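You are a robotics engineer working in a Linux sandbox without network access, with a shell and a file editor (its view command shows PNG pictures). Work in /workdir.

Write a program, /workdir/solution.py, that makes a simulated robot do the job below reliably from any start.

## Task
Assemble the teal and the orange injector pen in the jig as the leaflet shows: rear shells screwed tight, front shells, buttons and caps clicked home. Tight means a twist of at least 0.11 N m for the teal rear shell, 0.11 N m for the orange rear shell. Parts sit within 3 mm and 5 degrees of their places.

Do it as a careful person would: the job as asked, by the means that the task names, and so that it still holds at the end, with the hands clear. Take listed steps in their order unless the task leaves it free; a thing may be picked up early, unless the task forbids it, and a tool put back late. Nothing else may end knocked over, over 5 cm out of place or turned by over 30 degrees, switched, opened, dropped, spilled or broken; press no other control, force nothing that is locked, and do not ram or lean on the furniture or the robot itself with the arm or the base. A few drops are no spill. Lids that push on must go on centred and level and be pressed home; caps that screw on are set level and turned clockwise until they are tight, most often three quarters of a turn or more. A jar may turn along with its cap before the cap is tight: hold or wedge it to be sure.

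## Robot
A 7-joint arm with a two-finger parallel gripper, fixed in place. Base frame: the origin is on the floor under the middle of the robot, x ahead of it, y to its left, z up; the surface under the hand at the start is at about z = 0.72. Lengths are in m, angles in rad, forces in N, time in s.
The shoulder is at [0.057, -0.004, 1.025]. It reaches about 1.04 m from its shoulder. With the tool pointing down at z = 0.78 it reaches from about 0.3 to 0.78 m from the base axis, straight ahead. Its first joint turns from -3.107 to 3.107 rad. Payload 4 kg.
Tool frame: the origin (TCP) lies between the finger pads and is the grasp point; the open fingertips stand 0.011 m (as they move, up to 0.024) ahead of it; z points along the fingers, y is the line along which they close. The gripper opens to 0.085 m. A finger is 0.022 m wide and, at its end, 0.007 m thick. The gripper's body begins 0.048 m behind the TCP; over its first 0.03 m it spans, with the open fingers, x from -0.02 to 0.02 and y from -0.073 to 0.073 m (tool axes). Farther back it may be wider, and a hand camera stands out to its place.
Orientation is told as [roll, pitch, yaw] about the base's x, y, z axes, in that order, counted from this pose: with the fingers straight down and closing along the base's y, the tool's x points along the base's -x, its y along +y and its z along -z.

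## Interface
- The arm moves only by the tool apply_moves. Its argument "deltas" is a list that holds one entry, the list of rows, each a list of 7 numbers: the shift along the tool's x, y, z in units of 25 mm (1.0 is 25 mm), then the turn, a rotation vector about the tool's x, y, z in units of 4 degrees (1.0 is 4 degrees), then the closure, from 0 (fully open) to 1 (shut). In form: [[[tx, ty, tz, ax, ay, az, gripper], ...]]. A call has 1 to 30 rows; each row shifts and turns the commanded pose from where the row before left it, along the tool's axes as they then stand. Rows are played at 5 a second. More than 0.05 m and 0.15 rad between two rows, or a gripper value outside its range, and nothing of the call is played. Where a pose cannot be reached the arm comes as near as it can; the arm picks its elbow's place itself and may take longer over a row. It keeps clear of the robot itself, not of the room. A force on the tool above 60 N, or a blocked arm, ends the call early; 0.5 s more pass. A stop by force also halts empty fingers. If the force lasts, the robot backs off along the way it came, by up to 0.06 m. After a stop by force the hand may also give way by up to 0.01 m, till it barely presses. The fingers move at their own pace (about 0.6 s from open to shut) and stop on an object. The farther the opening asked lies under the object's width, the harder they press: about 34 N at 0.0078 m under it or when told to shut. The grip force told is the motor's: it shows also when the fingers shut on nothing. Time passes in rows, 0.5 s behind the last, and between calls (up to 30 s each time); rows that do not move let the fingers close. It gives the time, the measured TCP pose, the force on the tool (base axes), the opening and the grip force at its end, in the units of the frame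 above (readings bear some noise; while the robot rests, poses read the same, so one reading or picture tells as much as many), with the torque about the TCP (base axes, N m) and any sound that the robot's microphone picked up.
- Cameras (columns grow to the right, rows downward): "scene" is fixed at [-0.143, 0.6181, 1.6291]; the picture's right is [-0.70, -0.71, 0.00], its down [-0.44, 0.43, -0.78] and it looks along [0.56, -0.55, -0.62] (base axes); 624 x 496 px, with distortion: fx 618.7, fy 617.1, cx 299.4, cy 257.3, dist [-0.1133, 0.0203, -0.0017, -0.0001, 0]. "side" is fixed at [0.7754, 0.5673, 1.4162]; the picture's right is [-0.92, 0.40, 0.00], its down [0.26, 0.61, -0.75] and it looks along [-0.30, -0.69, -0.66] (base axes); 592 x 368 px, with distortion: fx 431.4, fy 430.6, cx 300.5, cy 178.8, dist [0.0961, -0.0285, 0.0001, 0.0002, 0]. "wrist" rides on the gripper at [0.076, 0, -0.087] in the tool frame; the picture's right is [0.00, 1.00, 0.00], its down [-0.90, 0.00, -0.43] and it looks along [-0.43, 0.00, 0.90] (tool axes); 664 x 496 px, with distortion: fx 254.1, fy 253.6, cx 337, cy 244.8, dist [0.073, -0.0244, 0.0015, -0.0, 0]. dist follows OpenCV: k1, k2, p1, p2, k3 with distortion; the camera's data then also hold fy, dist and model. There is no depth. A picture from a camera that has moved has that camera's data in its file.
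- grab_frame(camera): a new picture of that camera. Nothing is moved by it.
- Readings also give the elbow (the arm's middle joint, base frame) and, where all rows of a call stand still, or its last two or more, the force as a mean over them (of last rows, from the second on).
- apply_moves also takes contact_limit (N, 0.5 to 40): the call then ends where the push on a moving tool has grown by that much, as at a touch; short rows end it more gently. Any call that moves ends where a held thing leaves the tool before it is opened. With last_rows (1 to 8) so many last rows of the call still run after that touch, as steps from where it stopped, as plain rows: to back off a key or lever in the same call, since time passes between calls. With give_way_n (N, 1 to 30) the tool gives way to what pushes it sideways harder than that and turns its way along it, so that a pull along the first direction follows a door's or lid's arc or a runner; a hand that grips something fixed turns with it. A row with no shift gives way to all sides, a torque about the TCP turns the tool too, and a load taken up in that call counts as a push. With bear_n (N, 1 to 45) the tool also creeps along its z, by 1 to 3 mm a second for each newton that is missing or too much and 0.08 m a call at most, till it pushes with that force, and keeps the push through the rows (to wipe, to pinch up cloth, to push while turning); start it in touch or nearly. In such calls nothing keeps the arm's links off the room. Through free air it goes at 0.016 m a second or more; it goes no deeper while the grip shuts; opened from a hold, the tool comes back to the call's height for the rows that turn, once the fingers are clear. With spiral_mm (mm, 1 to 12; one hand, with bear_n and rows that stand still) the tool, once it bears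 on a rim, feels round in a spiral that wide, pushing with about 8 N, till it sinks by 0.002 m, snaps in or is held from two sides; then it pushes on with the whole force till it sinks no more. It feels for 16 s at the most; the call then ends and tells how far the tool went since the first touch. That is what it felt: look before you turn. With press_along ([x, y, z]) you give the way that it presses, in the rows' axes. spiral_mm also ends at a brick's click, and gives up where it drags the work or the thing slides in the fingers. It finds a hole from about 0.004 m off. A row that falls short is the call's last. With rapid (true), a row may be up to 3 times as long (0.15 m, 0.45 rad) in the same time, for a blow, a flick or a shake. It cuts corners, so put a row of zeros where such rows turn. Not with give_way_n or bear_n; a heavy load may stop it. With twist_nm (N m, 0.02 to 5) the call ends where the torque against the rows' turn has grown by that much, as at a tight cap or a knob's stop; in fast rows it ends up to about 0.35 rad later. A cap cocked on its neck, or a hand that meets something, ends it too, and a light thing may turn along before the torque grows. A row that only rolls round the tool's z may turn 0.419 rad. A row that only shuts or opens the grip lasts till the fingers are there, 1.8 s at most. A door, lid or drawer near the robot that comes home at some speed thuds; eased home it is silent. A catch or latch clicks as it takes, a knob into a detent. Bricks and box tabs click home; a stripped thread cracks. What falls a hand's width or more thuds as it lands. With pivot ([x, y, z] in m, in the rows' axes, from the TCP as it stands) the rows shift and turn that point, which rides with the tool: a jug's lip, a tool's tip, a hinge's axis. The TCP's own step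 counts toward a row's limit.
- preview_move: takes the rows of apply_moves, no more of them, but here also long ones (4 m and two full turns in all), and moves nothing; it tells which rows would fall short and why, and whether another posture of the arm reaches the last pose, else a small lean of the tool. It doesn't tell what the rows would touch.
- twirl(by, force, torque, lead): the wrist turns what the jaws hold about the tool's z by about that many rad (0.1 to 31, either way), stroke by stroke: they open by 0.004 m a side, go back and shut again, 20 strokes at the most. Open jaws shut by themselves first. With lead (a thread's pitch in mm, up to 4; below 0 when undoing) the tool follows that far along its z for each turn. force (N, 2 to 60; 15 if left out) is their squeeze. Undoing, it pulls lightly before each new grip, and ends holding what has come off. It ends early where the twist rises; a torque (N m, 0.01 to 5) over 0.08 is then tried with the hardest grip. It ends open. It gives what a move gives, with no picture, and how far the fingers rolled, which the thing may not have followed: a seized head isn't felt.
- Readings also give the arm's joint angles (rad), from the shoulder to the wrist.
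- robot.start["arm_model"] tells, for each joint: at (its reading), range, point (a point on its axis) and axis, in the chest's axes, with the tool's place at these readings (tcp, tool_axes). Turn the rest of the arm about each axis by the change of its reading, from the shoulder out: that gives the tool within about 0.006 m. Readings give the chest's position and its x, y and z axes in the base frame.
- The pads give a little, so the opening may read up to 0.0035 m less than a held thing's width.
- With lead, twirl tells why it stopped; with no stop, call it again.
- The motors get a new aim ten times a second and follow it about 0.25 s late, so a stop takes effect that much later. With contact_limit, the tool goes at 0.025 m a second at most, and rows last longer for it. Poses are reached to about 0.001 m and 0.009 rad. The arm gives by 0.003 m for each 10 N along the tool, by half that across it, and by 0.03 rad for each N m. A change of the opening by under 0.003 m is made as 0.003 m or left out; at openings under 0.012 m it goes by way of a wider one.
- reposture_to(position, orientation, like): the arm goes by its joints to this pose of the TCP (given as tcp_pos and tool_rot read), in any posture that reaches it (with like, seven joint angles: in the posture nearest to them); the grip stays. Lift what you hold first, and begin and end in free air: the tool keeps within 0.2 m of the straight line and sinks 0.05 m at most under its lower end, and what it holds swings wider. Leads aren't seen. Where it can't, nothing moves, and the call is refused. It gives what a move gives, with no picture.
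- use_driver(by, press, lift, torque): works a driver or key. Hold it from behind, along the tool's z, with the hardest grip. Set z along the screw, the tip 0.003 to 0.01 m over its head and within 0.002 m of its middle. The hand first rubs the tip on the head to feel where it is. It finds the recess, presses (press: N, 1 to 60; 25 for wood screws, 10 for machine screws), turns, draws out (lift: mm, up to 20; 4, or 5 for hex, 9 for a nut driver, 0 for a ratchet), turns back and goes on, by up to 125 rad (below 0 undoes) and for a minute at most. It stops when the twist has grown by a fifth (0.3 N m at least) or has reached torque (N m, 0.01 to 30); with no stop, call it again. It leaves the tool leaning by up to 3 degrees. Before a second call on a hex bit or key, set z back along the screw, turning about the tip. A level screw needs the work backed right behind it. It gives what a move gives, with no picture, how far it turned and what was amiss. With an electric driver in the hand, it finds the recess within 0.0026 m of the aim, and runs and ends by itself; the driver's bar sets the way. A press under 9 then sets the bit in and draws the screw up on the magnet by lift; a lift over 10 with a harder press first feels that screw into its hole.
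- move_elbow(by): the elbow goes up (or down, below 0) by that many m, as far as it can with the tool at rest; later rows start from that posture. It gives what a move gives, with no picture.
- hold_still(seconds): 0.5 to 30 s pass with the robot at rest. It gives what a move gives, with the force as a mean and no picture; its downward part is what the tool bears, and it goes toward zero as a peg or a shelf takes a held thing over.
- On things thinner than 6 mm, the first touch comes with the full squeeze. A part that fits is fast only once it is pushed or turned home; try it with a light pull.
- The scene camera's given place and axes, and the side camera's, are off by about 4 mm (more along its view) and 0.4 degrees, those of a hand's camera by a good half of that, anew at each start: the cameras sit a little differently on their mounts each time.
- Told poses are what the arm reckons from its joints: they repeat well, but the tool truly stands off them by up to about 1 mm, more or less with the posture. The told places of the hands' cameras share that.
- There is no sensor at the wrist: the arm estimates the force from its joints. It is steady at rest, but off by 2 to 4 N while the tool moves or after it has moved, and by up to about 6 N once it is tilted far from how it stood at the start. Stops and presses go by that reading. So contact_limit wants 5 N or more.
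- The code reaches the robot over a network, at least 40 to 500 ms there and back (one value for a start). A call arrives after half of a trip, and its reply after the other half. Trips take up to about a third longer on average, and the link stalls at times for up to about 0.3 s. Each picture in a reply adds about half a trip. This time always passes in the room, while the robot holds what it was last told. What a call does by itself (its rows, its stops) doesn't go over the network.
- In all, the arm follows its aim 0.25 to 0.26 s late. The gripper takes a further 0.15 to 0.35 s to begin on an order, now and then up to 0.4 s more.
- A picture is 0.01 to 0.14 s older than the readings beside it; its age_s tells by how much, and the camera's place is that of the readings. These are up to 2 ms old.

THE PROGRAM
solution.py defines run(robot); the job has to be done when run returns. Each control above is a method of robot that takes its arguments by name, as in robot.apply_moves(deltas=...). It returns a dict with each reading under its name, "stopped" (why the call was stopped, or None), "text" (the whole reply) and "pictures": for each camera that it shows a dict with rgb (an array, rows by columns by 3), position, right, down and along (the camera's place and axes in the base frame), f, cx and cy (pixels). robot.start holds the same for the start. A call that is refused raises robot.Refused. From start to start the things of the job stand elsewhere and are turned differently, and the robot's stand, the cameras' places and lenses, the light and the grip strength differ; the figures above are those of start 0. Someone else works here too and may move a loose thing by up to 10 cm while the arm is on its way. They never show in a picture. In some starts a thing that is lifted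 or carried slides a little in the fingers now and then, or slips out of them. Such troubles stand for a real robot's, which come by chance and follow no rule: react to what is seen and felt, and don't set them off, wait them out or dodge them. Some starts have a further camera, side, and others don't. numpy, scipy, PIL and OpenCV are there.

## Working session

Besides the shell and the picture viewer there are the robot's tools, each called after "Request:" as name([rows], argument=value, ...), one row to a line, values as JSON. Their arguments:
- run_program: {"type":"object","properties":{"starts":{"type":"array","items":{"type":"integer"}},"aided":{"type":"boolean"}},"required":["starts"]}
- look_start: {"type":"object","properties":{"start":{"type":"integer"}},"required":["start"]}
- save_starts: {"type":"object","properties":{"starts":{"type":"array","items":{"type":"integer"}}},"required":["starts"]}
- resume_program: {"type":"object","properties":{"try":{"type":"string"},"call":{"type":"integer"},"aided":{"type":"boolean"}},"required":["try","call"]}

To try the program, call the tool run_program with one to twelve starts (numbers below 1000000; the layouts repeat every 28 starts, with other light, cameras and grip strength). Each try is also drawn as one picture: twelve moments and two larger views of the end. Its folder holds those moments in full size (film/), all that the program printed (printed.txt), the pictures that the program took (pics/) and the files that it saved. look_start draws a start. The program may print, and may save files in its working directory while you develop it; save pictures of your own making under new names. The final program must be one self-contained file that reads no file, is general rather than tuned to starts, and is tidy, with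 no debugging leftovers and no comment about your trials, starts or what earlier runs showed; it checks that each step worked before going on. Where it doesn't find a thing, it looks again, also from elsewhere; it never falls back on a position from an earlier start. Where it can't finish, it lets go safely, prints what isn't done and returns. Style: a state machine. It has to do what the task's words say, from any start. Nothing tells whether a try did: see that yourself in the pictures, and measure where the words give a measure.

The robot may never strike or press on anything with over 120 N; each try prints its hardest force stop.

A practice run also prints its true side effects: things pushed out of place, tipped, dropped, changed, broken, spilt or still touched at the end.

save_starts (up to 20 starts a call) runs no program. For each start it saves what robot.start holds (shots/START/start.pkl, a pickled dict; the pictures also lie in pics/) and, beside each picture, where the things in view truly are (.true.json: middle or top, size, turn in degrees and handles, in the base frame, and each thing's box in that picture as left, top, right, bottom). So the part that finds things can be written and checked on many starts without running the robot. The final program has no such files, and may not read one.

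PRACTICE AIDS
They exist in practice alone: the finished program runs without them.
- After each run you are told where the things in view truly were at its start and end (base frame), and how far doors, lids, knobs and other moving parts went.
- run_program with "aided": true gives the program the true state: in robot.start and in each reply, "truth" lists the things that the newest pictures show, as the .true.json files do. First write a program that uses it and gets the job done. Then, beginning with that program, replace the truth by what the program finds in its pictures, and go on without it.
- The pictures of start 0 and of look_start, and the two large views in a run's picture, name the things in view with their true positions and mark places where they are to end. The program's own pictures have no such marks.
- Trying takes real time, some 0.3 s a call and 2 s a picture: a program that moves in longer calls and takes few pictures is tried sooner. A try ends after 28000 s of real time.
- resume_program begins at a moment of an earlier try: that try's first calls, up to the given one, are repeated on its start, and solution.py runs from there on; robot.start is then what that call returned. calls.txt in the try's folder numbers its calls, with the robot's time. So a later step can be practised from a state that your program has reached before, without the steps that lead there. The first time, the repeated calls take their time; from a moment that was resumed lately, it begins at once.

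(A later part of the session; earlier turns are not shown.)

```bash
cd /workdir && cat src/5_plan.py
```

```text
# ---------------------------------------------------------------- planning

MARGINS = (2, 4, 8, 14)                     # mm of room at the sides of the hand, from the least to plenty
CROWDING = np.array([0, 2.5, 1.0, 0.5])     # what it costs to lack each of them
SLACKS = dict(zip(PARTS, np.array([6, 12, 30, 8, 10, 8, 2, 4]) * MM))   # how far above its seat a part may be let go
CRUISE = PLATE + 88 * MM                    # above any standing part, even one that has been moved
SLIP = 22 * MM                              # room under a carried part, in case it slides in the fingers
FRAIL = {"spring": (3 * MM, 3 * MM), "syringe": (18 * MM, 0)}        # last coils and needle shields give no hold
TILTS = np.radians([0, 10, 20, 30, 40, 50, 60, 75, 90, 105, 120])    # between the fingers and a held part's axis
DEPTHS = np.array([3.5, 5.5, 8, 11, 15]) * MM                        # of that axis, behind the fingertips' corner
SPINS = frame(turn(np.multiply.outer(np.arange(24) * np.pi / 12, UP)), np.zeros(3))


@lru_cache(None)
def hand_points(closed, opened):
    """Points on the surface of the hand, with the fingers anywhere between two openings."""
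    both = np.array([hand_boxes(closed), hand_boxes(opened)])
    points = []
    for low, high in zip(both[:, :, 0].min(0), both[:, :, 1].max(0)):
        gap = 3.5 * MM if high[2] > -12 * MM else 9 * MM
        ticks = [np.linspace(a, b, int((b - a) / gap) + 2) for a, b in zip(low, high)]
        block = np.stack(np.meshgrid(*ticks), -1).reshape(-1, 3)
        points.append(block[((block == low) | (block == high)).any(1)])
    return np.concatenate(points)


@lru_cache(None)
def grasps(kind):
    """The ways to hold a part: the tool's poses in the part's frame, the widths, and the costs upright and lying."""
    shape, found = SHAPES[kind], []
    below, above = FRAIL.get(kind, (0, 0))
    along = np.arange(below + 0.25 * MM, shape.length - above, 0.5 * MM)
    radii = shape.radii[np.searchsorted(shape.tops, along)]
    skin = Thing(kind, None, np.zeros(3), UP).skin(3 * MM)
    skin, tip = skin[skin[:, 1] >= 0], fingertip(2 * shape.radius)
    for tilt, side, depth, height in product(TILTS, (1, -1), DEPTHS, np.linspace(-6 * MM, shape.length + 6 * MM, 32)):
        axis = np.array([side * np.sin(tilt), 0, -np.cos(tilt)])
        normal = np.array([side * np.cos(tilt), 0, np.sin(tilt)])
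        base = np.array([np.sign(normal[0]) * 11 * MM, 0, tip]) - depth * normal - height * axis
        x, _, z = (base + along[:, None] * axis).T
        inset = np.minimum.reduce([11 * MM - abs(x), tip - z, z - tip + 37.5 * MM])
        radius = radii[inset > 0].max(initial=0)
        touch = (inset > 0) & (radii > radius - 0.1 * MM)
        hold = inset[touch].max(initial=0)
        if hold < 2.8 * MM or (tilt == 0 and side < 0):
            continue
        part = frame(np.c_[np.cross((0, 1, 0), axis), (0, 1, 0), axis], base)
        boxes = hand_boxes(2 * radius) + np.array([(-2.5, 0.2, -2.5), (2.5, 0, 2.5)]) * MM
        boxes, points = boxes[boxes[:, 1, 1] > 0], placed(part, skin)[:, None]
        if ((points > boxes[:, 0]) & (points < boxes[:, 1])).all(-1).any():
            continue
        contact = 0.5 * MM * touch.sum()
        cost = (6 * ramp(hold, 11 * MM, 2 * MM) + 4 * ramp(hold, 6 * MM, 3 * MM) + 2 * ramp(contact, 20 * MM, 0)
                + abs(x[touch].mean()) / (8 * MM))
        lever = abs(along[touch].mean() - shape.length / 2) / contact
        found.append((np.linalg.inv(part), 2 * radius, cost, cost + lever))
    for depth, offset in product(DEPTHS[1:], (-5 * MM, 0, 5 * MM)) if shape.length < 72 * MM else ():    # end to end
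        base = np.array([offset, -shape.length / 2, fingertip(shape.length) - depth])
        part = frame(turn([-np.pi / 2, 0, 0]), base)
        found.append((np.linalg.inv(part), shape.length, np.inf, 18 + abs(offset) / (8 * MM) + 6 * ramp(depth, 11 * MM, 2 * MM)))
    return [np.array(column) for column in zip(*found)]


def load_points(held, slip=SLIP):
    """Points on a held part, where it lies in the tool's frame and where it may slide to."""
    skin = held.skin(6 * MM)
    return np.r_[skin, skin + slip * held.axis * np.sign(held.axis[2])]


def pinched(part):
    """A part in the tool's frame as the closed fingers leave it: midway between them, and square to them."""
    axis = unit(part.axis * ((0, 1, 0) if abs(part.axis[1]) > 0.7 else (1, 0, 1)))
    return Thing(part.kind, part.colour, part.centre * (1, 0, 1) - axis * part.shape.length / 2, axis)


def aligned(pose, held, goal):
    """The pose, next to the given one, at which a thing that lies in the tool's frame comes to lie on a goal."""
    axes = turn(np.cross(pose[:3, :3] @ held.axis, goal.axis)) @ pose[:3, :3]
    return frame(axes, goal.base - axes @ held.base)


@dataclass
class Spot:
    """Where the hand takes or leaves a part: its pose, its opening, and how far above its place the part is let go."""
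    pose: np.ndarray
    opening: float
    drop: float


@dataclass
class Move:
    """How a part gets to a goal; grip is the part as it is to lie in the tool's frame."""
    part: Thing
    goal: Thing
    grip: Thing
    width: float
    pick: Spot
    place: Spot


class Relief:
    """The height of everything on the table, widened by each of the MARGINS."""

    def __init__(self, scene, *but):
        clutter = np.kron(scene.clutter, np.ones((round(CLUTTER_CELL / MM),) * 2, np.float32))
        corners = np.array([(1, 1), (1, -1), (-1, -1), (-1, 1)])
        patches = [(PLATE, plate.place(corners * plate.half)) for plate in scene.plates]
        patches += [(hull[:, 2].max() + 0.5 * MM, hull[:, :2]) for thing in scene.things(*but) for hull in thing.hulls()]
        layers = [np.zeros_like(clutter)]
        for z, points in sorted(patches, key=lambda patch: patch[0]):
            cv2.fillConvexPoly(layers[0], cv2.convexHull(np.int32((points - AREA[0])[:, ::-1] / MM)), float(z))
        layers[0] = np.maximum(layers[0], clutter)
        for widening in np.diff(np.r_[0, MARGINS]):
            layers.append(cv2.dilate(layers[-1], disc(widening)))
        self.heights = np.stack(layers[1:], -1)
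        self.vacant = cv2.distanceTransform(np.uint8((layers[0] < TABLE + MM) & cv2.resize(
            np.uint8(scene.table), clutter.shape[::-1], interpolation=cv2.INTER_NEAREST)), cv2.DIST_L2, 5) * MM

    def rise(self, poses, points, floor=TABLE):
        """How far each pose has to rise till the points that ride with it are clear, for each margin."""
        at = placed(poses, points)
        i, j = np.moveaxis(np.int32((at[..., :2] - AREA[0]) / MM).clip(0, np.array(self.vacant.shape) - 1), -1, 0)
        return (np.maximum(self.heights[i, j], floor) - at[..., 2:]).max(1) + 1.5 * MM

    def overhead(self, poses, points):
        """How far each pose has to rise to pass well over everything."""
        return (self.rise(poses, points, CRUISE)[:, 2] + 9 * MM).clip(0)

    def route(self, start, end, points):
        """Legs that lead from one pose up, across, and down to the end, or as near to it from above as is clear."""
        a, b = stance_of(np.array([start, end]))
        t = np.linspace(0, 1, 2 + int(max(np.linalg.norm(end[:3, 3] - start[:3, 3]) / 0.01, abs(b - a)[3:].max() / 0.08)))
        for bow in (0, 0.05, 0.1, 0.2):
            stances = a + t[:, None] * (b - a)
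            stances[:, 0] -= bow * np.sin(np.pi * t)
            poses = pose_of(stances)
            least = stances[:, 2] + self.overhead(poses, points)
            wrist = wrist_of(poses)
            most = stances[:, 2] - wrist[:, 2] + np.sqrt(((REACH + 3 * MM) ** 2 - (wrist[:, :2] ** 2).sum(1)).clip(0))
            if (least < most).all():
                break
        stances[:, 2] = np.maximum(np.minimum(least.max(), most), least)
        poses = pose_of(stances)
        return poses[0], poses[1:], raised(end, least[-1] - b[2])

    def crowding(self, poses, points, slack):
        """What it costs that each pose lacks room, and how far it has to stay above where it should be."""
        rise = self.rise(poses, points)
        drop = rise[:, 0].clip(0)
        cost = (rise > drop[:, None]) @ CROWDING + 1.5 * ramp(rise[:, 0], -4 * MM, 0) + (drop > 0) * (4 + drop / (4 * MM))
        return np.where(drop > slack, np.inf, cost), drop

    def best_spot(self, poses, strains, grip, width, slack, least):
        """The best of the poses for a hand that grips a part at that width, if one costs under least, and its cost."""
        spot, load = None, load_points(grip)
        for room, extra in ((12 * MM, 0.0), (7 * MM, 1.5)):
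            opening = max(width + room, 2 * grip.shape.radius + 4 * MM)
            points = hand_points(width, opening)
            bounds = extra + strains + self.crowding(poses, points[points[:, 2] > 21 * MM], slack)[0]
            for i in np.argsort(bounds):
                if bounds[i] >= least:
                    break
                pose = poses[i:i + 1]
                (cost,), (drop,) = self.crowding(pose, points, slack)
                if extra + strains[i] + cost < least:
                    cost += extra + max(strains[i], strain(raised(pose, self.overhead(pose, np.r_[points, load])))[0])
                    if cost < least:
                        least, spot = cost, Spot(raised(pose[0], drop), opening, drop)
        return spot, least

    def plan(self, part, goal, slack=0.0, least=np.inf):
        """The best way to take a part and to bring it to a goal, if one costs under least; else None."""
        tools, widths, upright, lying = grasps(part.kind)
        own = upright if min(abs(part.axis[2]), abs(goal.axis[2])) > 0.9 else lying
        poses = np.array([part.pose, goal.pose])[:, None, None] @ SPINS @ tools[:, None]
        lifts = (CRUISE - np.array([part.base[2], goal.base[2]])).clip(0.02)[:, None, None]
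        strains = np.maximum(*(strain(p.reshape(-1, 4, 4)) for p in (poses, raised(poses, lifts)))).reshape(poses.shape[:3])
        bounds = own + strains.min(2).sum(0)
        move = None
        for i in np.argsort(bounds):
            if bounds[i] >= least:
                break
            grip = Thing(part.kind, part.colour, np.zeros(3), UP).moved(np.linalg.inv(tools[i]))
            pick, taking = self.best_spot(poses[0, i], strains[0, i], grip, widths[i], 0, least - own[i] - strains[1, i].min())
            if pick:
                place, leaving = self.best_spot(poses[1, i], strains[1, i], grip, widths[i], slack, least - own[i] - taking)
                if place:
                    least, move = own[i] + taking + leaving, Move(part, goal, grip, widths[i], pick, place)
        return move

    def put_aside(self, move, pose, held):
        """The move, changed so that the part that is held at a pose goes to a free place, or else back."""
        part = held.moved(pose)
        for goal in self.asides(part):
            poses = goal.pose @ SPINS @ np.linalg.inv(part.pose) @ pose
            place, _ = self.best_spot(poses, strain(poses), held, move.width, 0, np.inf)
            if place:
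                return replace(move, goal=goal, place=place)
        return replace(move, goal=move.part, place=move.pick)

    def asides(self, part):
        """The ways in which a part can be put on a free place of the table: upright, or lying ready to be stood up."""
        xy = grid(5 * MM)
        merit = (np.minimum(self.vacant[2::5, 2::5], 0.08) - 0.03 * np.linalg.norm(xy - part.centre[:2], axis=-1)
                 - (abs(np.linalg.norm(xy, axis=-1) - 0.53) - 0.08).clip(0))
        place = np.r_[xy[np.unravel_index(merit.argmax(), merit.shape)], TABLE]
        standing = Thing(part.kind, part.colour, place, UP)
        if not part.upright or np.linalg.norm(place - part.base) > 20 * MM:
            yield standing
        for angle in () if part.upright else (1.6, -1.6, 0.8, -0.8, 2.4, -2.4, 0):
            axis = level(np.arctan2(place[1], place[0]) + angle)
            lying = Thing(part.kind, part.colour, place + part.shape.radius * UP - axis * part.shape.length / 2, axis)
            if self.plan(lying, standing):
                yield lying

    def viewpoint(self, point, start, points, earlier):
        """A pose near the start that shows a point at a slant, beside the fingers, and not as earlier views do."""
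        bearing = np.arctan2(point[1], point[0])
        axes = pose_of([(0, bearing, 0, lean, 0, heading) for lean in (0, 0.3, 0.6) for heading in np.linspace(-2.4, 2.4, 17)])
        poses = np.concatenate([frame(axes[:, :3, :3], point) @ frame(np.eye(3), np.array([-20, side, -25]) * MM)
                                for side in (-110, 110)])
        rise = self.overhead(poses, points)
        poses = raised(poses, rise)
        cost = (strain(poses) + 20 * rise + 4 * np.linalg.norm(poses[:, :3, 3] - start[:3, 3], axis=1)
                + 0.7 * abs(stance_of(poses) - stance_of(start[None]))[:, 3:].max(1))
        for view in earlier:
            cost += 8 * ramp(np.linalg.norm(placed(poses, CAMERA[None])[:, 0] - view.eye, axis=1), 0.22, 0)
        return poses[cost.argmin()]


def first_move(scene, part, seat=None, without=()):
    """A move that brings a part to a seat, or else aside, as if some other parts were not there; or None."""
    relief = Relief(scene, part, *without)
    if seat:
        return relief.plan(part, seat, SLACKS[part.kind])
    return next(filter(None, (relief.plan(part, goal) for goal in relief.asides(part))), None)


def distance(part, *others):
    return min(np.linalg.norm((part.centre - other.centre)[:2]) for other in others)


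def shut_in(scene, part):
    """Whether the growing pens would leave no easy way to take a part when its turn comes."""
    gap, later = distance(part, *scene.nests.values()), copy(scene)
    later.loose = []
    later.pens = {colour: [scene.seat(kind, colour) for kind in PARTS[:PARTS.index(part.kind) + 1]] for colour in COLOURS}
    return gap < 55 * MM + SEATS[part.kind] / 4 or (gap < 0.16 and not Relief(later).plan(part, part, least=12))


def next_move(scene, seat):
    """The move that brings a seat nearer to being filled, or None.

    Parts that have fallen over, or that the pens would shut in, are stood on a free place first."""
    loose = sorted(scene.loose, key=lambda part: distance(part, seat))
    awkward = [part for part in loose if not part.upright or part in scene.cramped]
    due = [part for part in loose if part.name == seat.name and part not in awkward]
    for parts, goal in ((awkward, None), (due, seat), (due, None)):
        for part in parts:
            if move := first_move(scene, part, goal):
                return move
        for part in parts:
            around = [other for other in loose if other is not part and distance(other, part, goal or part) < 0.12]
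            if around and first_move(scene, part, goal, around):
                for other in sorted(around, key=lambda other: distance(other, part, goal or part)):
                    if move := first_move(scene, other):
                        return move
    return None
```

```bash
cd /workdir && cat src/6_job.py
```

```text
# ---------------------------------------------------------------- the job

CLICKING = ("front shell", "trigger button", "safety cap")
THREAD = 6 * MM                             # how far a rear shell sinks as it is screwed on
TOLERANCE = 3 * MM
OVERWEIGHT = 4.5                            # N, far more than a part weighs
SQUEEZE = 9 * MM                            # how far under a part's width the fingers are told to close
ARCS = ((0.50, 0.85, 7, 0.0, -1.57), (0.70, 0.65, 6, 0.35, 0.0), (0.64, 0.65, 6, 0.0, 1.57))
PATIENCE = 30                               # the effort spent on one step at most: a move counts 1, a setback 3


class Job:
    """The state machine. Each state does one thing, checks it, and returns the state that follows."""

    def __init__(self, robot):
        self.arm, self.scene = Arm(robot), Scene()
        self.todo = [(kind, colour) for kind in PARTS for colour in COLOURS]
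        self.move = self.held = None
        self.mounting = self.unsure = False
        self.surveys = self.effort = self.tare = 0

    def run(self):
        state = self.begin
        while state:
            try:
                state = state()
            except (Setback, self.arm.robot.Refused) as trouble:
                print(f"Setback in state {state.__name__}: {trouble}")
                self.effort += 3
                state = self.recover if self.effort < PATIENCE else self.give_up

    # What the states share.

    @property
    def nest(self):
        return self.scene.nests[self.todo[0][1]]

    @property
    def pen(self):
        return self.scene.pens[self.todo[0][1]]

    @property
    def begun(self):
        """Whether the part whose turn it is sits on its pen already."""
        return bool(self.pen) and self.pen[-1].kind == self.todo[0][0]

    @property
    def holding(self):
        return self.held is not None and abs(self.arm.opening - self.move.width) < 3 * MM

    def seat(self):
        """The part whose turn it is, as it is to be let go."""
        seat = self.scene.seat(*self.todo[0])
        seat.base += (seat.kind == "rear shell") * THREAD * UP
        return seat

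    def home(self):
        return 0.5, stance_of(self.arm.pose[None])[0, 1], 1.03, 0, 0, ARCS[0][4]

    def body(self, slip=SLIP):
        """Points on the hand and on what it holds, in the tool's frame."""
        hand = hand_points(*sorted((round(self.arm.opening, 3), self.arm.aim_opening)))
        return np.r_[hand, load_points(self.held, slip)] if self.held else hand

    def above(self, pose, height):
        """The pose, raised or lowered till the hand and its load are just above a height."""
        return raised(pose, height + 10 * MM - placed(pose, self.body(0.0))[:, 2].min())

    def travel(self, pose):
        """Goes over everything to a pose, or to the lowest clear place above it."""
        self.arm.go(*Relief(self.scene).route(self.arm.aim, pose, self.body()))

    def look(self):
        view = self.arm.look(self.scene.mount)
        view.know_plates(self.scene.plates)
        return view

    def look_at(self, thing, earlier=()):
        """A close picture of a thing's upper end, from another side than the earlier ones."""
        relief, point = Relief(self.scene), np.r_[thing.centre[:2], thing.top - 10 * MM]
        self.arm.go(*relief.route(self.arm.aim, relief.viewpoint(point, self.arm.aim, self.body(), earlier), self.body()))
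        return self.look()

    def look_round(self, thing):
        first = self.look_at(thing)
        return [first, self.look_at(thing, [first])]

    def update_scene(self, views, least):
        """Takes stock of the table. The part whose turn it is counts as on its pen if it rates above least there."""
        if self.move and self.scene.is_seated(self.seat(), views, least):
            self.pen.append(self.seat())
        self.scene.take_stock(views)
        self.scene.map_clutter(views)

    def sight_held(self, view):
        """Finds out from a picture whether the held part has slid down in the fingers, or moved otherwise."""
        pose = self.arm.pose
        x, y, z = pose[:3, :3].T
        sinking = twists([4 * MM * UP, 0.8 * MM * x, 0.8 * MM * y], [0.015 * y])
        swinging = twists([4 * MM * x, 0.8 * MM * y, 4 * MM * z], [0.1 * y])
        guesses = []
        for sunk, moves, doubt in ((0, sinking, 0.0), (8, sinking, 0.1), (17, sinking, 0.1), (0, swinging, 0.15)):
            part = self.held.moved(raised(pose, -sunk * MM))
            share = fit([([part], moves)], [view], self.scene.things())[0]
            if moves is sinking:
                part = self.held.moved(raised(pose, part.base[2] - self.held.moved(pose).base[2]))
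            guesses.append((share - doubt, part.moved(np.linalg.inv(pose))))
        seen = pinched(max(guesses, key=lambda guess: guess[0])[1])
        if np.linalg.norm(seen.base - self.held.base) > 2 * MM:
            self.held = seen

    def sight_pen(self, view):
        """Corrects the place of the pen by a picture. The jig stands fast, so the search is a narrow one."""
        sharp = [thing for thing in [self.nest, *self.pen] if thing.colour]
        others = self.scene.things(*sharp) + ([self.held.moved(self.arm.pose)] if self.held else [])
        before = self.nest.base
        fit([(sharp, SLIDING / 3)], [view], others, blurs=(1.3, 0.9, 0.6, 0.5))
        middle = (before + self.nest.base)[:2] / 2
        for thing in [self.nest, *self.pen]:
            thing.base = np.r_[middle, thing.base[2]]

    def over_pen(self, opening, rise, heading):
        """Brings the fingers over the pen; gives the pose at which their tips are that far above its nest's floor."""
        def pose():
            x, y, z = self.nest.base
            return pose_of((np.hypot(x, y), np.arctan2(y, x), z + rise + fingertip(opening), 0, 0, heading))

        self.travel(raised(pose(), 0.02))
        self.arm.grip(opening)
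        self.sight_pen(self.look())
        self.arm.go(raised(pose(), 0.012))
        return pose()

    def touch(self, pose):
        """Lowers the fingertips onto the pen; gives how far above a pose they meet it."""
        if not self.arm.feel(raised(pose, -8 * MM), 6):
            raise Setback(f"the {self.pen[-1]} is not felt")
        return self.arm.pose[2, 3] - pose[2, 3]

    def let_go(self):
        self.held = None
        if self.arm.opening > self.arm.aim_opening + 2 * MM:
            self.arm.grip(self.arm.opening + 8 * MM)

    def step_done(self):
        self.todo.pop(0)
        self.effort = 0
        return self.choose

    # The states.

    def begin(self):
        with suppress(self.arm.robot.Refused):
            self.arm.unfold(self.home())
        self.arm.grip(STROKE)
        return self.survey

    def survey(self):
        """Takes pictures along three arcs over the table, from other places each time, and finds things in them."""
        scene, side = self.scene, (1 if self.arm.pose[1, 3] > 0 else -1) * (1 + 0.12 * (self.surveys % 3))
        views, relief = [], Relief(scene)
        self.surveys += 1
        for distance, span, count, lean, heading in ARCS:
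            for bearing in np.linspace(span, -span, count) * side:
                pose = pose_of((distance, bearing, 0.94, lean, 0, -heading * (-1) ** self.surveys))
                self.arm.go(*relief.route(self.arm.aim, pose, self.body()))
                views.append(self.arm.look(scene.mount))
            side = -side
        if len(scene.plates) < 3 and not scene.lay_out(views):
            raise Setback("the trays and the jig are not found")
        scene.follow_trays(views)
        for colour in COLOURS:
            views += self.look_round([scene.nests[colour], *scene.pens[colour]][-1])
        for view in views:
            view.know_plates(scene.plates)
        if self.begun:
            self.pen.pop()
        self.update_scene(views, MATCH)
        for part in [part for part in scene.loose if not part.upright or scene.recognise(part, views) < SURE]:
            views += self.look_round(part)
        self.update_scene(views, STILL_THERE)
        scene.cramped = [part for part in scene.loose if part.upright and shut_in(scene, part)]
        self.unsure = False
        return self.choose

    def choose(self):
        """Plans what comes next: the part whose turn it is to its seat, or else a part out of the way."""
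        if not self.todo:
            return self.finish
        self.effort += 1
        if self.effort > PATIENCE:
            return self.give_up
        if self.unsure:
            return self.recover
        seat = self.seat()
        if self.begun:
            return self.screw if seat.kind == "rear shell" else self.press
        if not any(part.name == seat.name for part in self.scene.loose):
            raise Setback(f"the {seat} is not found")
        self.move = next_move(self.scene, seat)
        if not self.move:
            raise Setback(f"no way to bring the {seat} to its seat is open")
        self.mounting = self.move.goal is seat
        return self.approach

    def approach(self):
        """Goes over the part and makes sure, from two heights, that it is still there.

        A spring shows no sharp rim, so it takes pictures from its sides as well to place it."""
        move, part = self.move, self.move.part
        self.arm.grip(move.pick.opening)
        planned, views = part.centre, self.look_round(part) if part.kind == "spring" else []
        self.travel(move.pick.pose)
        for last in (False, True):
            views.append(self.look())
            if self.scene.recognise(part, views) < STILL_THERE:
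                self.scene.forget(part)
                raise Setback(f"the {part} is not where it was")
            if np.linalg.norm(part.centre - planned) > 3 * MM:
                return self.choose
            if not last:
                self.arm.go(self.above(aligned(move.pick.pose, move.grip, part), part.top))
        return self.grasp

    def grasp(self):
        move, arm = self.move, self.arm
        self.tare = arm.force[2]
        if arm.feel(aligned(move.pick.pose, move.grip, move.part), 10):
            raise Setback(f"the hand met something at the {move.part}")
        arm.grip(move.width - SQUEEZE)
        self.scene.forget(move.part)
        self.held = pinched(move.part.moved(np.linalg.inv(arm.pose)))
        if not self.holding:
            raise Setback(f"the {move.part} is not gripped")
        return self.lift

    def lift(self):
        """Raises the part a little and weighs it. One that is wedged brings its tray along, and is set down again."""
        start = self.arm.pose
        for height in (15 * MM, 30 * MM, 45 * MM):
            self.arm.go(raised(start, height))
            if self.tare - self.arm.force[2] < OVERWEIGHT:
                return self.carry
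        self.arm.go(start)
        self.let_go()
        self.effort += PATIENCE // 4
        raise Setback(f"the {self.move.part} is stuck fast")

    def carry(self):
        self.travel(self.move.place.pose)
        return self.line_up

    def line_up(self):
        """Sees how the part lies in the fingers and where the pen stands, and brings the one over the other."""
        move = self.move
        for _ in range(2):
            if not self.holding:
                raise Setback(f"the {move.part} has left the fingers")
            view, entry = self.look(), move.goal.top if not move.goal.upright else move.goal.base[2] + 16 * MM
            if move.part.kind != "spring":
                self.sight_held(view)
            if self.mounting:
                self.sight_pen(view)
                move.goal.base[:2], entry = self.nest.base[:2], [self.nest, *self.pen][-1].top
            self.arm.go(self.above(aligned(move.place.pose, self.held, move.goal), entry))
        return self.insert

    def insert(self):
        """Lowers the part till it is felt to rest; one that is caught on a rim feels round for its way in."""
        move, arm = self.move, self.arm
        pose = raised(aligned(move.place.pose, self.held, move.goal), move.place.drop)
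        allowed = 20 * MM if not self.mounting else 5 * MM if move.part.kind == "trigger button" else 8 * MM
        arm.heard = ""
        arm.feel(raised(pose, 0.0 if move.place.drop else -3 * MM), 8)
        for _ in range(3 * self.mounting):
            height = arm.pose[2, 3] - pose[2, 3]
            if height < allowed or not self.holding:
                break
            arm.bear([], 8, spiral_mm=3)
            arm.feel(raised(arm.aim, pose[2, 3] - arm.aim[2, 3] - 1 * MM), 8)
            if arm.pose[2, 3] - pose[2, 3] > height - 5 * MM:
                break
        if not self.holding:
            raise Setback(f"the {move.part} has left the fingers")
        if arm.pose[2, 3] - pose[2, 3] > allowed:
            raise Setback(f"the {move.part} is caught above its place")
        return self.release

    def release(self):
        move = self.move
        self.arm.grip(move.place.opening)
        self.held = None
        self.arm.go(self.above(self.arm.aim, move.goal.top + move.place.drop))
        return self.check

    def check(self):
        """Looks, from a second side if need be, whether the part that was let go is in its place."""
        part, views = self.move.goal, []
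        (self.pen if self.mounting else self.scene.loose).append(part)
        for least in (MATCH, STILL_THERE if self.mounting else MATCH):
            views.append(self.look_at(part, views))
            seen = part.moved(np.eye(4))
            if self.scene.recognise(seen, views, SINKING if self.mounting else None, part) > least:
                break
        else:
            self.scene.forget(part)
            raise Setback(f"the {part} is not seen where it was let go")
        if not self.mounting:
            part.base, part.axis = seen.base, seen.axis
            self.scene.find_mouth(part, views)
            return self.choose
        loose = part.kind == "rear shell" or (part.kind in CLICKING and "snap" not in self.arm.heard)
        return self.choose if loose or seen.base[2] - part.base[2] > TOLERANCE else self.step_done()

    def press(self):
        """Feels with shut fingers how high the part sits, and presses one that clicks till it is heard to."""
        arm, part = self.arm, self.pen[-1]
        pose = self.over_pen(0.0, SEATS[part.kind] + part.shape.length, stance_of(arm.aim[None])[0, 5])
        height = self.touch(pose)
        if part.kind in CLICKING and height < 2 * TOLERANCE:
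            for force in (14, 26, 34):
                if "snap" not in arm.heard:
                    arm.bear([], force)
            arm.go(raised(pose, 12 * MM))
            height = self.touch(pose)
        arm.go(raised(pose, 0.02))
        if abs(height) > TOLERANCE:
            raise Setback(f"the {part} sits {height / MM:.0f} mm off its seat")
        return self.step_done()

    def screw(self):
        """Turns the rear shell by its stub while the fingertips bear on its shoulder, which holds the pen in its nest.

        It is tight when it is down and a second whole stroke under the firmest push no longer sinks it: the pen
        has then slipped in its nest, which takes more than the twist that is asked for."""
        arm, shell = self.arm, self.pen[-1]
        stub, heading, firm = 2 * shell.shape.radii[-1], 2.6, 0
        pose = self.over_pen(stub + 7 * MM, SEATS[shell.kind] + shell.shape.bottoms[-1], heading)
        height = self.touch(pose)
        for _ in range(9):
            if not -TOLERANCE < height < THREAD + TOLERANCE:
                break
            arm.grip(0.0)
            if abs(arm.opening - stub) > 2.5 * MM:
                raise Setback(f"the stub of the {shell} is not gripped")
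            force = 12 if height > 4.5 * MM else 25 if height > 2.6 * MM else 38
            firm += arm.bear(arm.rolled(2 * heading), force, twist_nm=0.6) and force == 38
            arm.grip(stub + 7 * MM)
            arm.go(raised(arm.aim, 20 * MM))
            arm.play(arm.rolled(stance_of(arm.aim[None])[0, 5] - heading))
            arm.go(raised(pose, height + 11 * MM))
            before, height = height, self.touch(pose)
            if firm > 1 and force == 38 and abs(before - height) < 0.7 * MM:
                arm.go(raised(pose, 0.025))
                shell.base = self.scene.seat(*self.todo[0]).base
                return self.step_done()
        raise Setback(f"the {shell} does not screw down")

    def recover(self):
        """Puts down a part that is still held; else gets clear, to look everything over."""
        self.unsure = True
        self.arm.play([self.arm.aim])
        if self.holding:
            self.move = Relief(self.scene).put_aside(self.move, self.arm.pose, self.held)
            self.mounting = False
            return self.carry
        self.let_go()
        self.travel(pose_of(self.home()))
        return self.begin

    def finish(self):
        with suppress(Setback, self.arm.robot.Refused):
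            self.travel(pose_of(self.home()))
        print("Both pens are assembled.")

    def give_up(self):
        with suppress(Setback, self.arm.robot.Refused):
            if self.holding:
                pose = Relief(self.scene).put_aside(self.move, self.arm.pose, self.held).place.pose
                self.travel(pose)
                self.arm.feel(raised(pose, -3 * MM), 8)
        with suppress(Setback, self.arm.robot.Refused):
            self.let_go()
            self.travel(pose_of(self.home()))
        print("Not done:", ", ".join(f"{kind} of the {colour} pen" for kind, colour in self.todo))


def run(robot):
    Job(robot).run()
```

```bash
cd /workdir && cat src/1_shapes.py src/4_arm.py
```

```text
"""Assembles the teal and the orange injector pen in the jig, in the order of the leaflet.

Everything is found with the hand camera: the parts are solids of revolution that are matched by colour
and then fitted to the edges in the pictures. Grasps and paths are planned over a height map of the
table. The job itself is the state machine in class Job, at the end of the file.
"""
from contextlib import suppress
from copy import copy
from dataclasses import dataclass, replace
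from functools import lru_cache
from itertools import product

import cv2
import numpy as np
from scipy.spatial.transform import Rotation, Slerp

MM = 1e-3
UP = np.array([0.0, 0.0, 1.0])
TABLE = 0.72
PLATE = TABLE + 12 * MM                     # top of the trays and of the jig
AREA = np.array([[0.2, -0.7], [1.05, 0.7]])  # corners of the region that is searched and mapped
COLOURS = ("teal", "orange")


# ---------------------------------------------------------------- geometry

def unit(v):
    return v / np.maximum(np.linalg.norm(v, axis=-1, keepdims=True), 1e-12)


def turn(rotvec):
    return Rotation.from_rotvec(rotvec).as_matrix()


def across(axis):
    """Two unit vectors at right angles to an axis and to each other."""
    u = unit(np.cross(axis, [1.0, 0, 0] if abs(axis[0]) < 0.8 else [0, 1.0, 0]))
    return u, np.cross(axis, u)


def level(angle):
    return np.stack([np.cos(angle), np.sin(angle), np.zeros_like(angle)], -1)


def ramp(x, zero, one):
    return np.clip((x - zero) / (one - zero), 0, 1)


def disc(radius):
    k = np.arange(-int(radius), int(radius) + 1)
    return (np.hypot(k[:, None], k) <= radius).astype(np.uint8)


def grid(cell):
    """Middles of the cells that cover AREA, as an array of x by y by 2."""
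    x, y = (np.arange(lo + cell / 2, hi, cell) for lo, hi in AREA.T)
    return np.stack(np.meshgrid(x, y, indexing="ij"), -1)


def at_height(xy, z):
    return np.concatenate([xy, np.broadcast_to(z, xy.shape[:-1])[..., None]], -1)


def frame(axes, origin):
    """Poses as 4 by 4 matrices."""
    pose = np.zeros(np.broadcast_shapes(np.shape(axes)[:-2], np.shape(origin)[:-1]) + (4, 4))
    pose[..., :3, :3], pose[..., :3, 3], pose[..., 3, 3] = axes, origin, 1
    return pose


def raised(pose, rise):
    return frame(pose[..., :3, :3], pose[..., :3, 3] + np.multiply.outer(rise, UP))


def placed(pose, points):
    """Where points that ride with a pose, or with each of many, come to lie."""
    return points @ pose[..., :3, :3].swapaxes(-1, -2) + pose[..., None, :3, 3]


def pierce(origins, ways, bands):
    """Where rays enter and leave cylinders (rows of base, axis, length, radius), in units of their ways."""
    base, axis, length, radius = bands[:, :3], bands[:, 3:6], bands[:, 6], bands[:, 7]
    h = origins @ axis.T - (base * axis).sum(1)
    dh = ways @ axis.T
    dh = np.where(abs(dh) < 1e-9, 1e-9, dh)
    a = (ways * ways).sum(1)[:, None] - dh * dh + 1e-12
    b = (origins * ways).sum(1)[:, None] - ways @ base.T - h * dh
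    c = (origins * origins).sum(1)[:, None] - 2 * origins @ base.T + (base * base).sum(1) - h * h - radius ** 2
    square = b * b - a * c
    root = np.sqrt(np.maximum(square, 0))
    ends = -h / dh, (length - h) / dh
    enter = np.maximum((-b - root) / a, np.minimum(*ends))
    leave = np.minimum((-b + root) / a, np.maximum(*ends))
    return np.where((square > 0) & (leave > enter), enter, np.inf), leave


# ---------------------------------------------------------------- the things on the table

class Shape:
    """A solid of revolution: bands of (top, radius, look) from the bottom up, and its rims (height, radius), in mm."""

    def __init__(self, bands, rims, hole=0.0):
        self.tops = np.array([band[0] for band in bands]) * MM
        self.bottoms = np.r_[0, self.tops[:-1]]
        self.radii = np.array([band[1] for band in bands]) * MM
        self.looks = [band[2] for band in bands]
        self.rims = np.array(rims).reshape(-1, 2) * MM
        self.hole = hole * MM
        self.length, self.radius = self.tops[-1], self.radii.max()


SHAPES = {
    "nose cap": Shape([(32, 14.55, "hue")], [(0.4, 14.55), (31.6, 14.55), (31.6, 11.2)]),
    "front shell": Shape(
        [(28, 11.1, "pale"), (34, 14.6, "pale"), (56, 14.6, "hue"), (62, 14.6, "pale"), (70, 11.1, "pale")],
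        [(0.4, 11.1), (28, 14.6), (34, 14.6), (56, 14.6), (62, 14.6), (69.3, 11.1), (69.3, 7.55)]),
    "syringe": Shape(
        [(18, 4.5, "pale"), (40, 7.1, None), (78, 7.35, "hue"), (80, 7.1, None), (82, 10.3, None)],
        [(0.3, 4.5), (40, 7.35), (81, 10.3)]),
    "plunger rod": Shape(
        [(24.5, 5.2, "pale"), (33.5, 8.9, "pale"), (58, 5.2, "pale")],
        [(0.6, 5.2), (24.7, 8.9), (33.3, 8.9), (57.4, 5.2)]),
    "spring": Shape([(34, 7.6, "wire")], []),
    "rear shell": Shape(
        [(22, 14.55, "pale"), (68, 14.55, "hue"), (76, 14.55, "pale"), (84, 7.9, "pale")],
        [(0.3, 14.55), (22, 14.55), (68, 14.55), (76, 14.55), (83.8, 7.9)]),
    "trigger button": Shape([(15, 10.5, "hue"), (16, 9.6, "hue")], [(0.2, 10.5), (15, 10.5)]),
    "safety cap": Shape(
        [(0.4, 14.7, "hue"), (3, 14.7, "pale"), (21, 14.7, "hue"), (22, 12.8, "hue")], [(0.2, 14.7), (22, 12.8)]),
    "nest": Shape([(16, 19.85, "hue")], [(0, 19.85), (15.7, 19.85), (15.7, 15)], hole=15),
    "tall tube": Shape([(36, 11.5, None)], []),
    "short tube": Shape([(16, 9.5, None)], []),
    "peg": Shape([(12, 5, None)], []),
    "stud": Shape([(5, 7, None)], []),
    "low ring": Shape([(4, 17, None)], [], hole=15),
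    "socket": Shape([(16, 18, None)], [], hole=15),
}
PARTS = list(SHAPES)[:8]                    # in the order of the leaflet
COLOURLESS = ("plunger rod", "spring")


@dataclass(eq=False)
class Thing:
    """A part, a nest or a post of a tray. Its axis runs from its base (the end that belongs below) to its top."""
    kind: str
    colour: str
    base: np.ndarray
    axis: np.ndarray

    def __str__(self):
        return f"{self.colour} {self.kind}" if self.colour else self.kind

    @property
    def name(self):
        return self.kind, self.colour

    @property
    def shape(self):
        return SHAPES[self.kind]

    @property
    def centre(self):
        return self.base + self.axis * self.shape.length / 2

    @property
    def upright(self):
        return self.axis[2] > 0.9

    @property
    def lying(self):
        return abs(self.axis[2]) < 0.9

    @property
    def top(self):
        return max(hull[:, 2].max() for hull in self.hulls())

    @property
    def bands(self):
        s = self.shape
        return np.c_[self.base + s.bottoms[:, None] * self.axis, np.tile(self.axis, (len(s.tops), 1)),
                     s.tops - s.bottoms, s.radii]

    @property
    def pose(self):
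        """A frame at the base with z along the axis, and y level."""
        y = unit(np.cross(self.axis, UP if self.lying else self.base))
        return frame(np.c_[np.cross(y, self.axis), y, self.axis], self.base)

    def moved(self, pose):
        return Thing(self.kind, self.colour, placed(pose, self.base[None])[0], pose[:3, :3] @ self.axis)

    def flip(self):
        self.base, self.axis = self.base + self.axis * self.shape.length, -self.axis

    def hulls(self, margin=0.0):
        """For each band, points on its lower and on its upper rim."""
        u, v = across(self.axis)
        t = np.linspace(0, 2 * np.pi, 16, endpoint=False)[:, None]
        for band in self.bands:
            ring = band[:3] + (band[7] + margin) * (np.cos(t) * u + np.sin(t) * v)
            yield np.concatenate([ring, ring + band[6] * self.axis])

    def shift(self, twist):
        """Moves the thing by a shift and a turn about its centre."""
        centre = self.centre + twist[:3]
        self.axis = turn(twist[3:]) @ self.axis
        self.base = centre - self.axis * self.shape.length / 2

    def skin(self, gap, margin=0.0):
        """Points on circles about the axis, along the whole length."""
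        s, (u, v) = self.shape, across(self.axis)
        points = []
        for bottom, top, radius in zip(s.bottoms, s.tops, s.radii + margin):
            h = np.linspace(bottom, top, int((top - bottom) / gap) + 2)[:, None, None]
            t = np.linspace(0, 2 * np.pi, max(8, int(2 * np.pi * radius / gap)), endpoint=False)[:, None]
            points.append((self.base + h * self.axis + radius * (np.cos(t) * u + np.sin(t) * v)).reshape(-1, 3))
        return np.concatenate(points)

    def outline(self, eye, gap=1.5 * MM):
        """Points on the rims and on the contour as seen from a place, with their tangents."""
        s, (u, v) = self.shape, across(self.axis)
        points, tangents = [np.zeros((0, 3))], [np.zeros((0, 3))]
        for h, radius in s.rims:
            t = np.linspace(0, 2 * np.pi, int(2 * np.pi * radius / gap), endpoint=False)[:, None]
            points.append(self.base + h * self.axis + radius * (np.cos(t) * u + np.sin(t) * v))
            tangents.append(np.cos(t) * v - np.sin(t) * u)
        out = eye - self.base
        out -= (out @ self.axis) * self.axis
        side = np.cross(self.axis, unit(out))
        for bottom, top, radius in zip(s.bottoms, s.tops, s.radii):
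            cos = radius / max(np.linalg.norm(out), 1e-9)
            h = np.arange(bottom + gap / 2, top, gap)[:, None]
            for sign in (1, -1) if cos < 0.75 else ():
                points.append(self.base + h * self.axis + radius * (cos * unit(out) + sign * np.sqrt(1 - cos ** 2) * side))
                tangents.append(np.tile(self.axis, (len(h), 1)))
        return np.concatenate(points), np.concatenate(tangents)


@dataclass(eq=False)
class Plate:
    """A tray or the jig: a rectangle that stands 12 mm above the table."""
    middle: np.ndarray
    heading: float
    half: np.ndarray

    def local(self, xy):
        return (xy - self.middle) @ turn(UP * self.heading)[:2, :2]

    def place(self, local):
        return local @ turn(UP * self.heading)[:2, :2].T + self.middle

    def outside(self, xy):
        """How far points lie outside the rim; below 0 on the plate."""
        return (abs(self.local(xy)) - self.half).max(-1)


# ---------------------------------------------------------------- the hand

CAMERA = np.array([76, 0, -87]) * MM        # its place in the tool frame


def fingertip(opening):
    """How far the fingertips stand ahead of the TCP."""
    return np.sqrt(57.5 ** 2 - (opening / MM / 2 - 5.7) ** 2) * MM - 33 * MM


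def hand_boxes(opening):
    """The hand as boxes (lowest corner, highest corner) in the tool frame; the last four lie behind the camera."""
    y, tip = opening / MM / 2, fingertip(opening) / MM
    finger = np.array([[(-11, y, tip - 37.5), (11, y + 8, tip)],
                       [(-11, y + 8, tip - 37.5), (11, y + 12.5, tip - 7)],
                       [(-14, y + 8, tip - 45), (14, y + 17, tip - 32)],
                       [(-20, y + 1, tip - 60), (20, y + 32, tip - 39)],
                       [(-20, y, -95), (20, max(y + 32, 65), tip - 57)]])
    other = finger * (1, -1, 1)
    body = np.array([[(-20, -30, -95), (20, 30, -50)],
                     [(-58, -40, -120), (40, 40, -84)],
                     [(40, -16, -120), (98, 16, -81)],
                     [(-42, -48, -165), (80, 48, -135)],
                     [(-46, -50, -330), (46, 50, -120)]])
    return np.sort(np.concatenate([finger, other, body]), 1) * MM


# ---------------------------------------------------------------- the arm

SHOULDER = np.array([0.06, 0.0, 1.025])
UPPER_ARM, FOREARM, HAND = 0.4208, 0.3143, 0.3095
REACH = 0.722                               # from the shoulder to the wrist, with the elbow still a little bent
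STROKE = 85 * MM
GIVE = 0.7 * MM                             # how far the arm yields to each newton from below
SPLAY = 0.13                                # how far outward it then yields, as a share of that
TOLD_ZERO = np.diag([-1.0, 1.0, -1.0])      # the tool's axes when roll, pitch and yaw read 0
CAMERA_AHEAD = np.diag([1.0, -1.0, -1.0])


class Setback(Exception):
    """A step did not go as it should."""


def pose_of(stances):
    """The tool's poses for stances: (distance, bearing, height, lean outward, lean to the left, heading).

    A stance is told from the robot's axis. At heading 0 the camera is on the far side of the hand."""
    distance, bearing, height, out, left, heading = np.moveaxis(np.array(stances, float), -1, 0)
    axes = (turn(np.multiply.outer(bearing, UP)) @ turn(np.stack([left, -out, 0 * out], -1))
            @ turn(np.multiply.outer(heading, UP)) @ CAMERA_AHEAD)
    return frame(axes, at_height(distance[..., None] * level(bearing)[..., :2], height))


def stance_of(poses):
    x, y, z = poses[:, :3, 3].T
    bearing = np.arctan2(y, x)
    axes = turn(-bearing[:, None] * UP) @ poses[:, :3, :3] @ CAMERA_AHEAD
    lean = unit(np.cross(UP, axes[:, :, 2])) * np.arccos(axes[:, 2, 2:].clip(-1, 1))
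    twist = turn(-lean) @ axes
    return np.c_[np.hypot(x, y), bearing, z, -lean[:, 1], lean[:, 0], np.arctan2(twist[:, 1, 0], twist[:, 0, 0])]


def wrist_of(poses):
    return poses[:, :3, 3] - HAND * poses[:, :3, 2] - SHOULDER


def strain(poses):
    """How awkward each pose is for the arm; infinite where the arm cannot take it."""
    stance, wrist = stance_of(poses), wrist_of(poses)
    lean, heading, span = np.hypot(stance[:, 3], stance[:, 4]), stance[:, 5], np.linalg.norm(wrist, axis=1)
    way = unit(wrist)
    along = ((UPPER_ARM ** 2 - FOREARM ** 2 + span ** 2) / (2 * span)).clip(-UPPER_ARM, UPPER_ARM)[:, None]
    forearm = unit(wrist - along * way - np.sqrt(UPPER_ARM ** 2 - along ** 2) * unit(UP - way * way[:, 2:]))
    bend = np.arccos((forearm * poses[:, :3, 2]).sum(1).clip(-1, 1))
    downward = (np.cross(forearm, poses[:, :3, 2]) * unit(np.cross(UP, way))).sum(1)
    possible = (span > 0.29) & (span < REACH) & (lean < 1.1) & (bend < 1.9) & (abs(heading) < 2.7)
    cost = 1.5 * lean + 2 * lean ** 2 + 0.15 * heading ** 2 + ramp(span, 0.68, REACH) + 6 * ramp(downward, 0.3, -0.3)
    return np.where(possible, cost, np.inf)


def paced(poses, shift=45 * MM, spin=0.13):
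    """Poses along the way through the given ones, a row apart, that start and end gently."""
    turns = Rotation.from_matrix(poses[:, :3, :3])
    steps = np.maximum(np.linalg.norm(np.diff(poses[:, :3, 3], axis=0), axis=1) / shift,
                       (turns[:-1].inv() * turns[1:]).magnitude() / spin)
    marks = np.r_[0, np.cumsum(steps + 1e-9)]
    sizes = np.ones(int(marks[-1] + 2))
    sizes[[0, -1]] = 0.5
    at = (np.cumsum(sizes) / sizes.sum() * marks[-1]).clip(0, marks[-1])
    return list(frame(Slerp(marks, turns)(at).as_matrix(), np.array([np.interp(at, marks, x) for x in poses[:, :3, 3].T]).T))


class Arm:
    """Turns poses into rows, and keeps the newest readings."""

    def __init__(self, robot):
        self.robot = robot
        self.heard = ""
        self.read(robot.start)
        self.aim, self.aim_opening = self.pose, STROKE

    def read(self, reply):
        self.pose = frame(Rotation.from_euler("xyz", reply["tool_rot"]).as_matrix() @ TOLD_ZERO, reply["tcp_pos"])
        self.opening = reply["width"]
        self.stopped = reply["stopped"] or ("out of reach" if "out of reach" in reply["text"] else None)
        self.force = np.array(reply["contact_force"])
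        self.heard += str(reply.get("heard", ""))

    def play(self, poses, **options):
        """Goes through the poses, one in each row; False if a call was stopped."""
        rows, closure = [], float(np.clip(1 - self.aim_opening / STROKE, 0, 1))
        for pose in poses:
            step, self.aim = np.linalg.inv(self.aim) @ pose, pose
            spin = Rotation.from_matrix(step[:3, :3]).as_rotvec(degrees=True)
            rows.append(np.r_[step[:3, 3] / (25 * MM), spin / 4, closure].tolist())
        for first in range(0, len(rows), 30):
            self.read(self.robot.apply_moves(deltas=[rows[first:first + 30]], **options))
            if self.stopped:
                self.aim = self.pose
                return False
        return True

    def go(self, *legs):
        """Moves through free air along legs of poses, and comes to rest at the end of the last."""
        poses = [self.aim]
        for leg in legs:
            leg = np.concatenate([poses[-1][None], np.reshape(leg, (-1, 4, 4))])
            poses += paced(leg) if np.ptp(leg, axis=0).max() > 1e-4 else []
        if not self.play(poses[1:] + poses[-1:]):
            raise Setback(f"the arm was stopped ({self.stopped})")
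        self.settle()

    def settle(self):
        """Draws the reckoned aim toward the measured pose, so that the two cannot drift apart."""
        miss = self.pose[:3, 3] - self.aim[:3, 3]
        spin = Rotation.from_matrix(self.pose[:3, :3] @ self.aim[:3, :3].T).as_rotvec()
        share = 0.3 if np.linalg.norm(miss) < 2 * MM and np.linalg.norm(spin) < 0.015 else 1.0
        self.aim = frame(turn(share * spin) @ self.aim[:3, :3], self.aim[:3, 3] + share * miss)

    def feel(self, pose, limit):
        """Moves straight toward a pose; True if it met a force of the limit on the way."""
        return not self.play(paced(np.array([self.aim, pose])), contact_limit=limit)

    def bear(self, poses, force, **options):
        """Builds up a downward push, keeps it through the poses, and takes it off; False if the call was stopped."""
        way = -UP - SPLAY * unit(self.aim[:3, 3] * (1, 1, 0))
        through = self.play([self.aim] * 8 + list(poses), bear_n=force,
                            press_along=(unit(way) @ self.aim[:3, :3]).tolist(), **options)
        back = -way * GIVE * max(self.force[2] - 2, 0)
        self.play([frame(self.aim[:3, :3], self.aim[:3, 3] + back)] * 2)
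        self.aim = self.pose
        return through

    def rolled(self, angle):
        """Poses, a row apart, that roll the tool about its own axis."""
        steps = np.linspace(0, angle, 2 + int(abs(angle) / 0.41))[1:]
        return list(self.aim @ frame(turn(steps[:, None] * UP), np.zeros(3)))

    def grip(self, opening):
        self.aim_opening = opening
        self.play([self.aim])

    def unfold(self, stance):
        """Goes by the joints to a stance, with the elbow up."""
        pose = pose_of(stance)
        angles = Rotation.from_matrix(pose[:3, :3] @ TOLD_ZERO).as_euler("xyz")
        self.read(self.robot.reposture_to(position=pose[:3, 3].tolist(), orientation=angles.tolist(),
                                          like=[float(stance[1]), 0.4, 0.0, 1.4, 0.0, 1.3, float(stance[5])]))
        self.aim = self.pose

    def look(self, mount):
        return View(self.robot.grab_frame(camera="wrist")["pictures"]["wrist"], self.pose, self.opening, mount)
```

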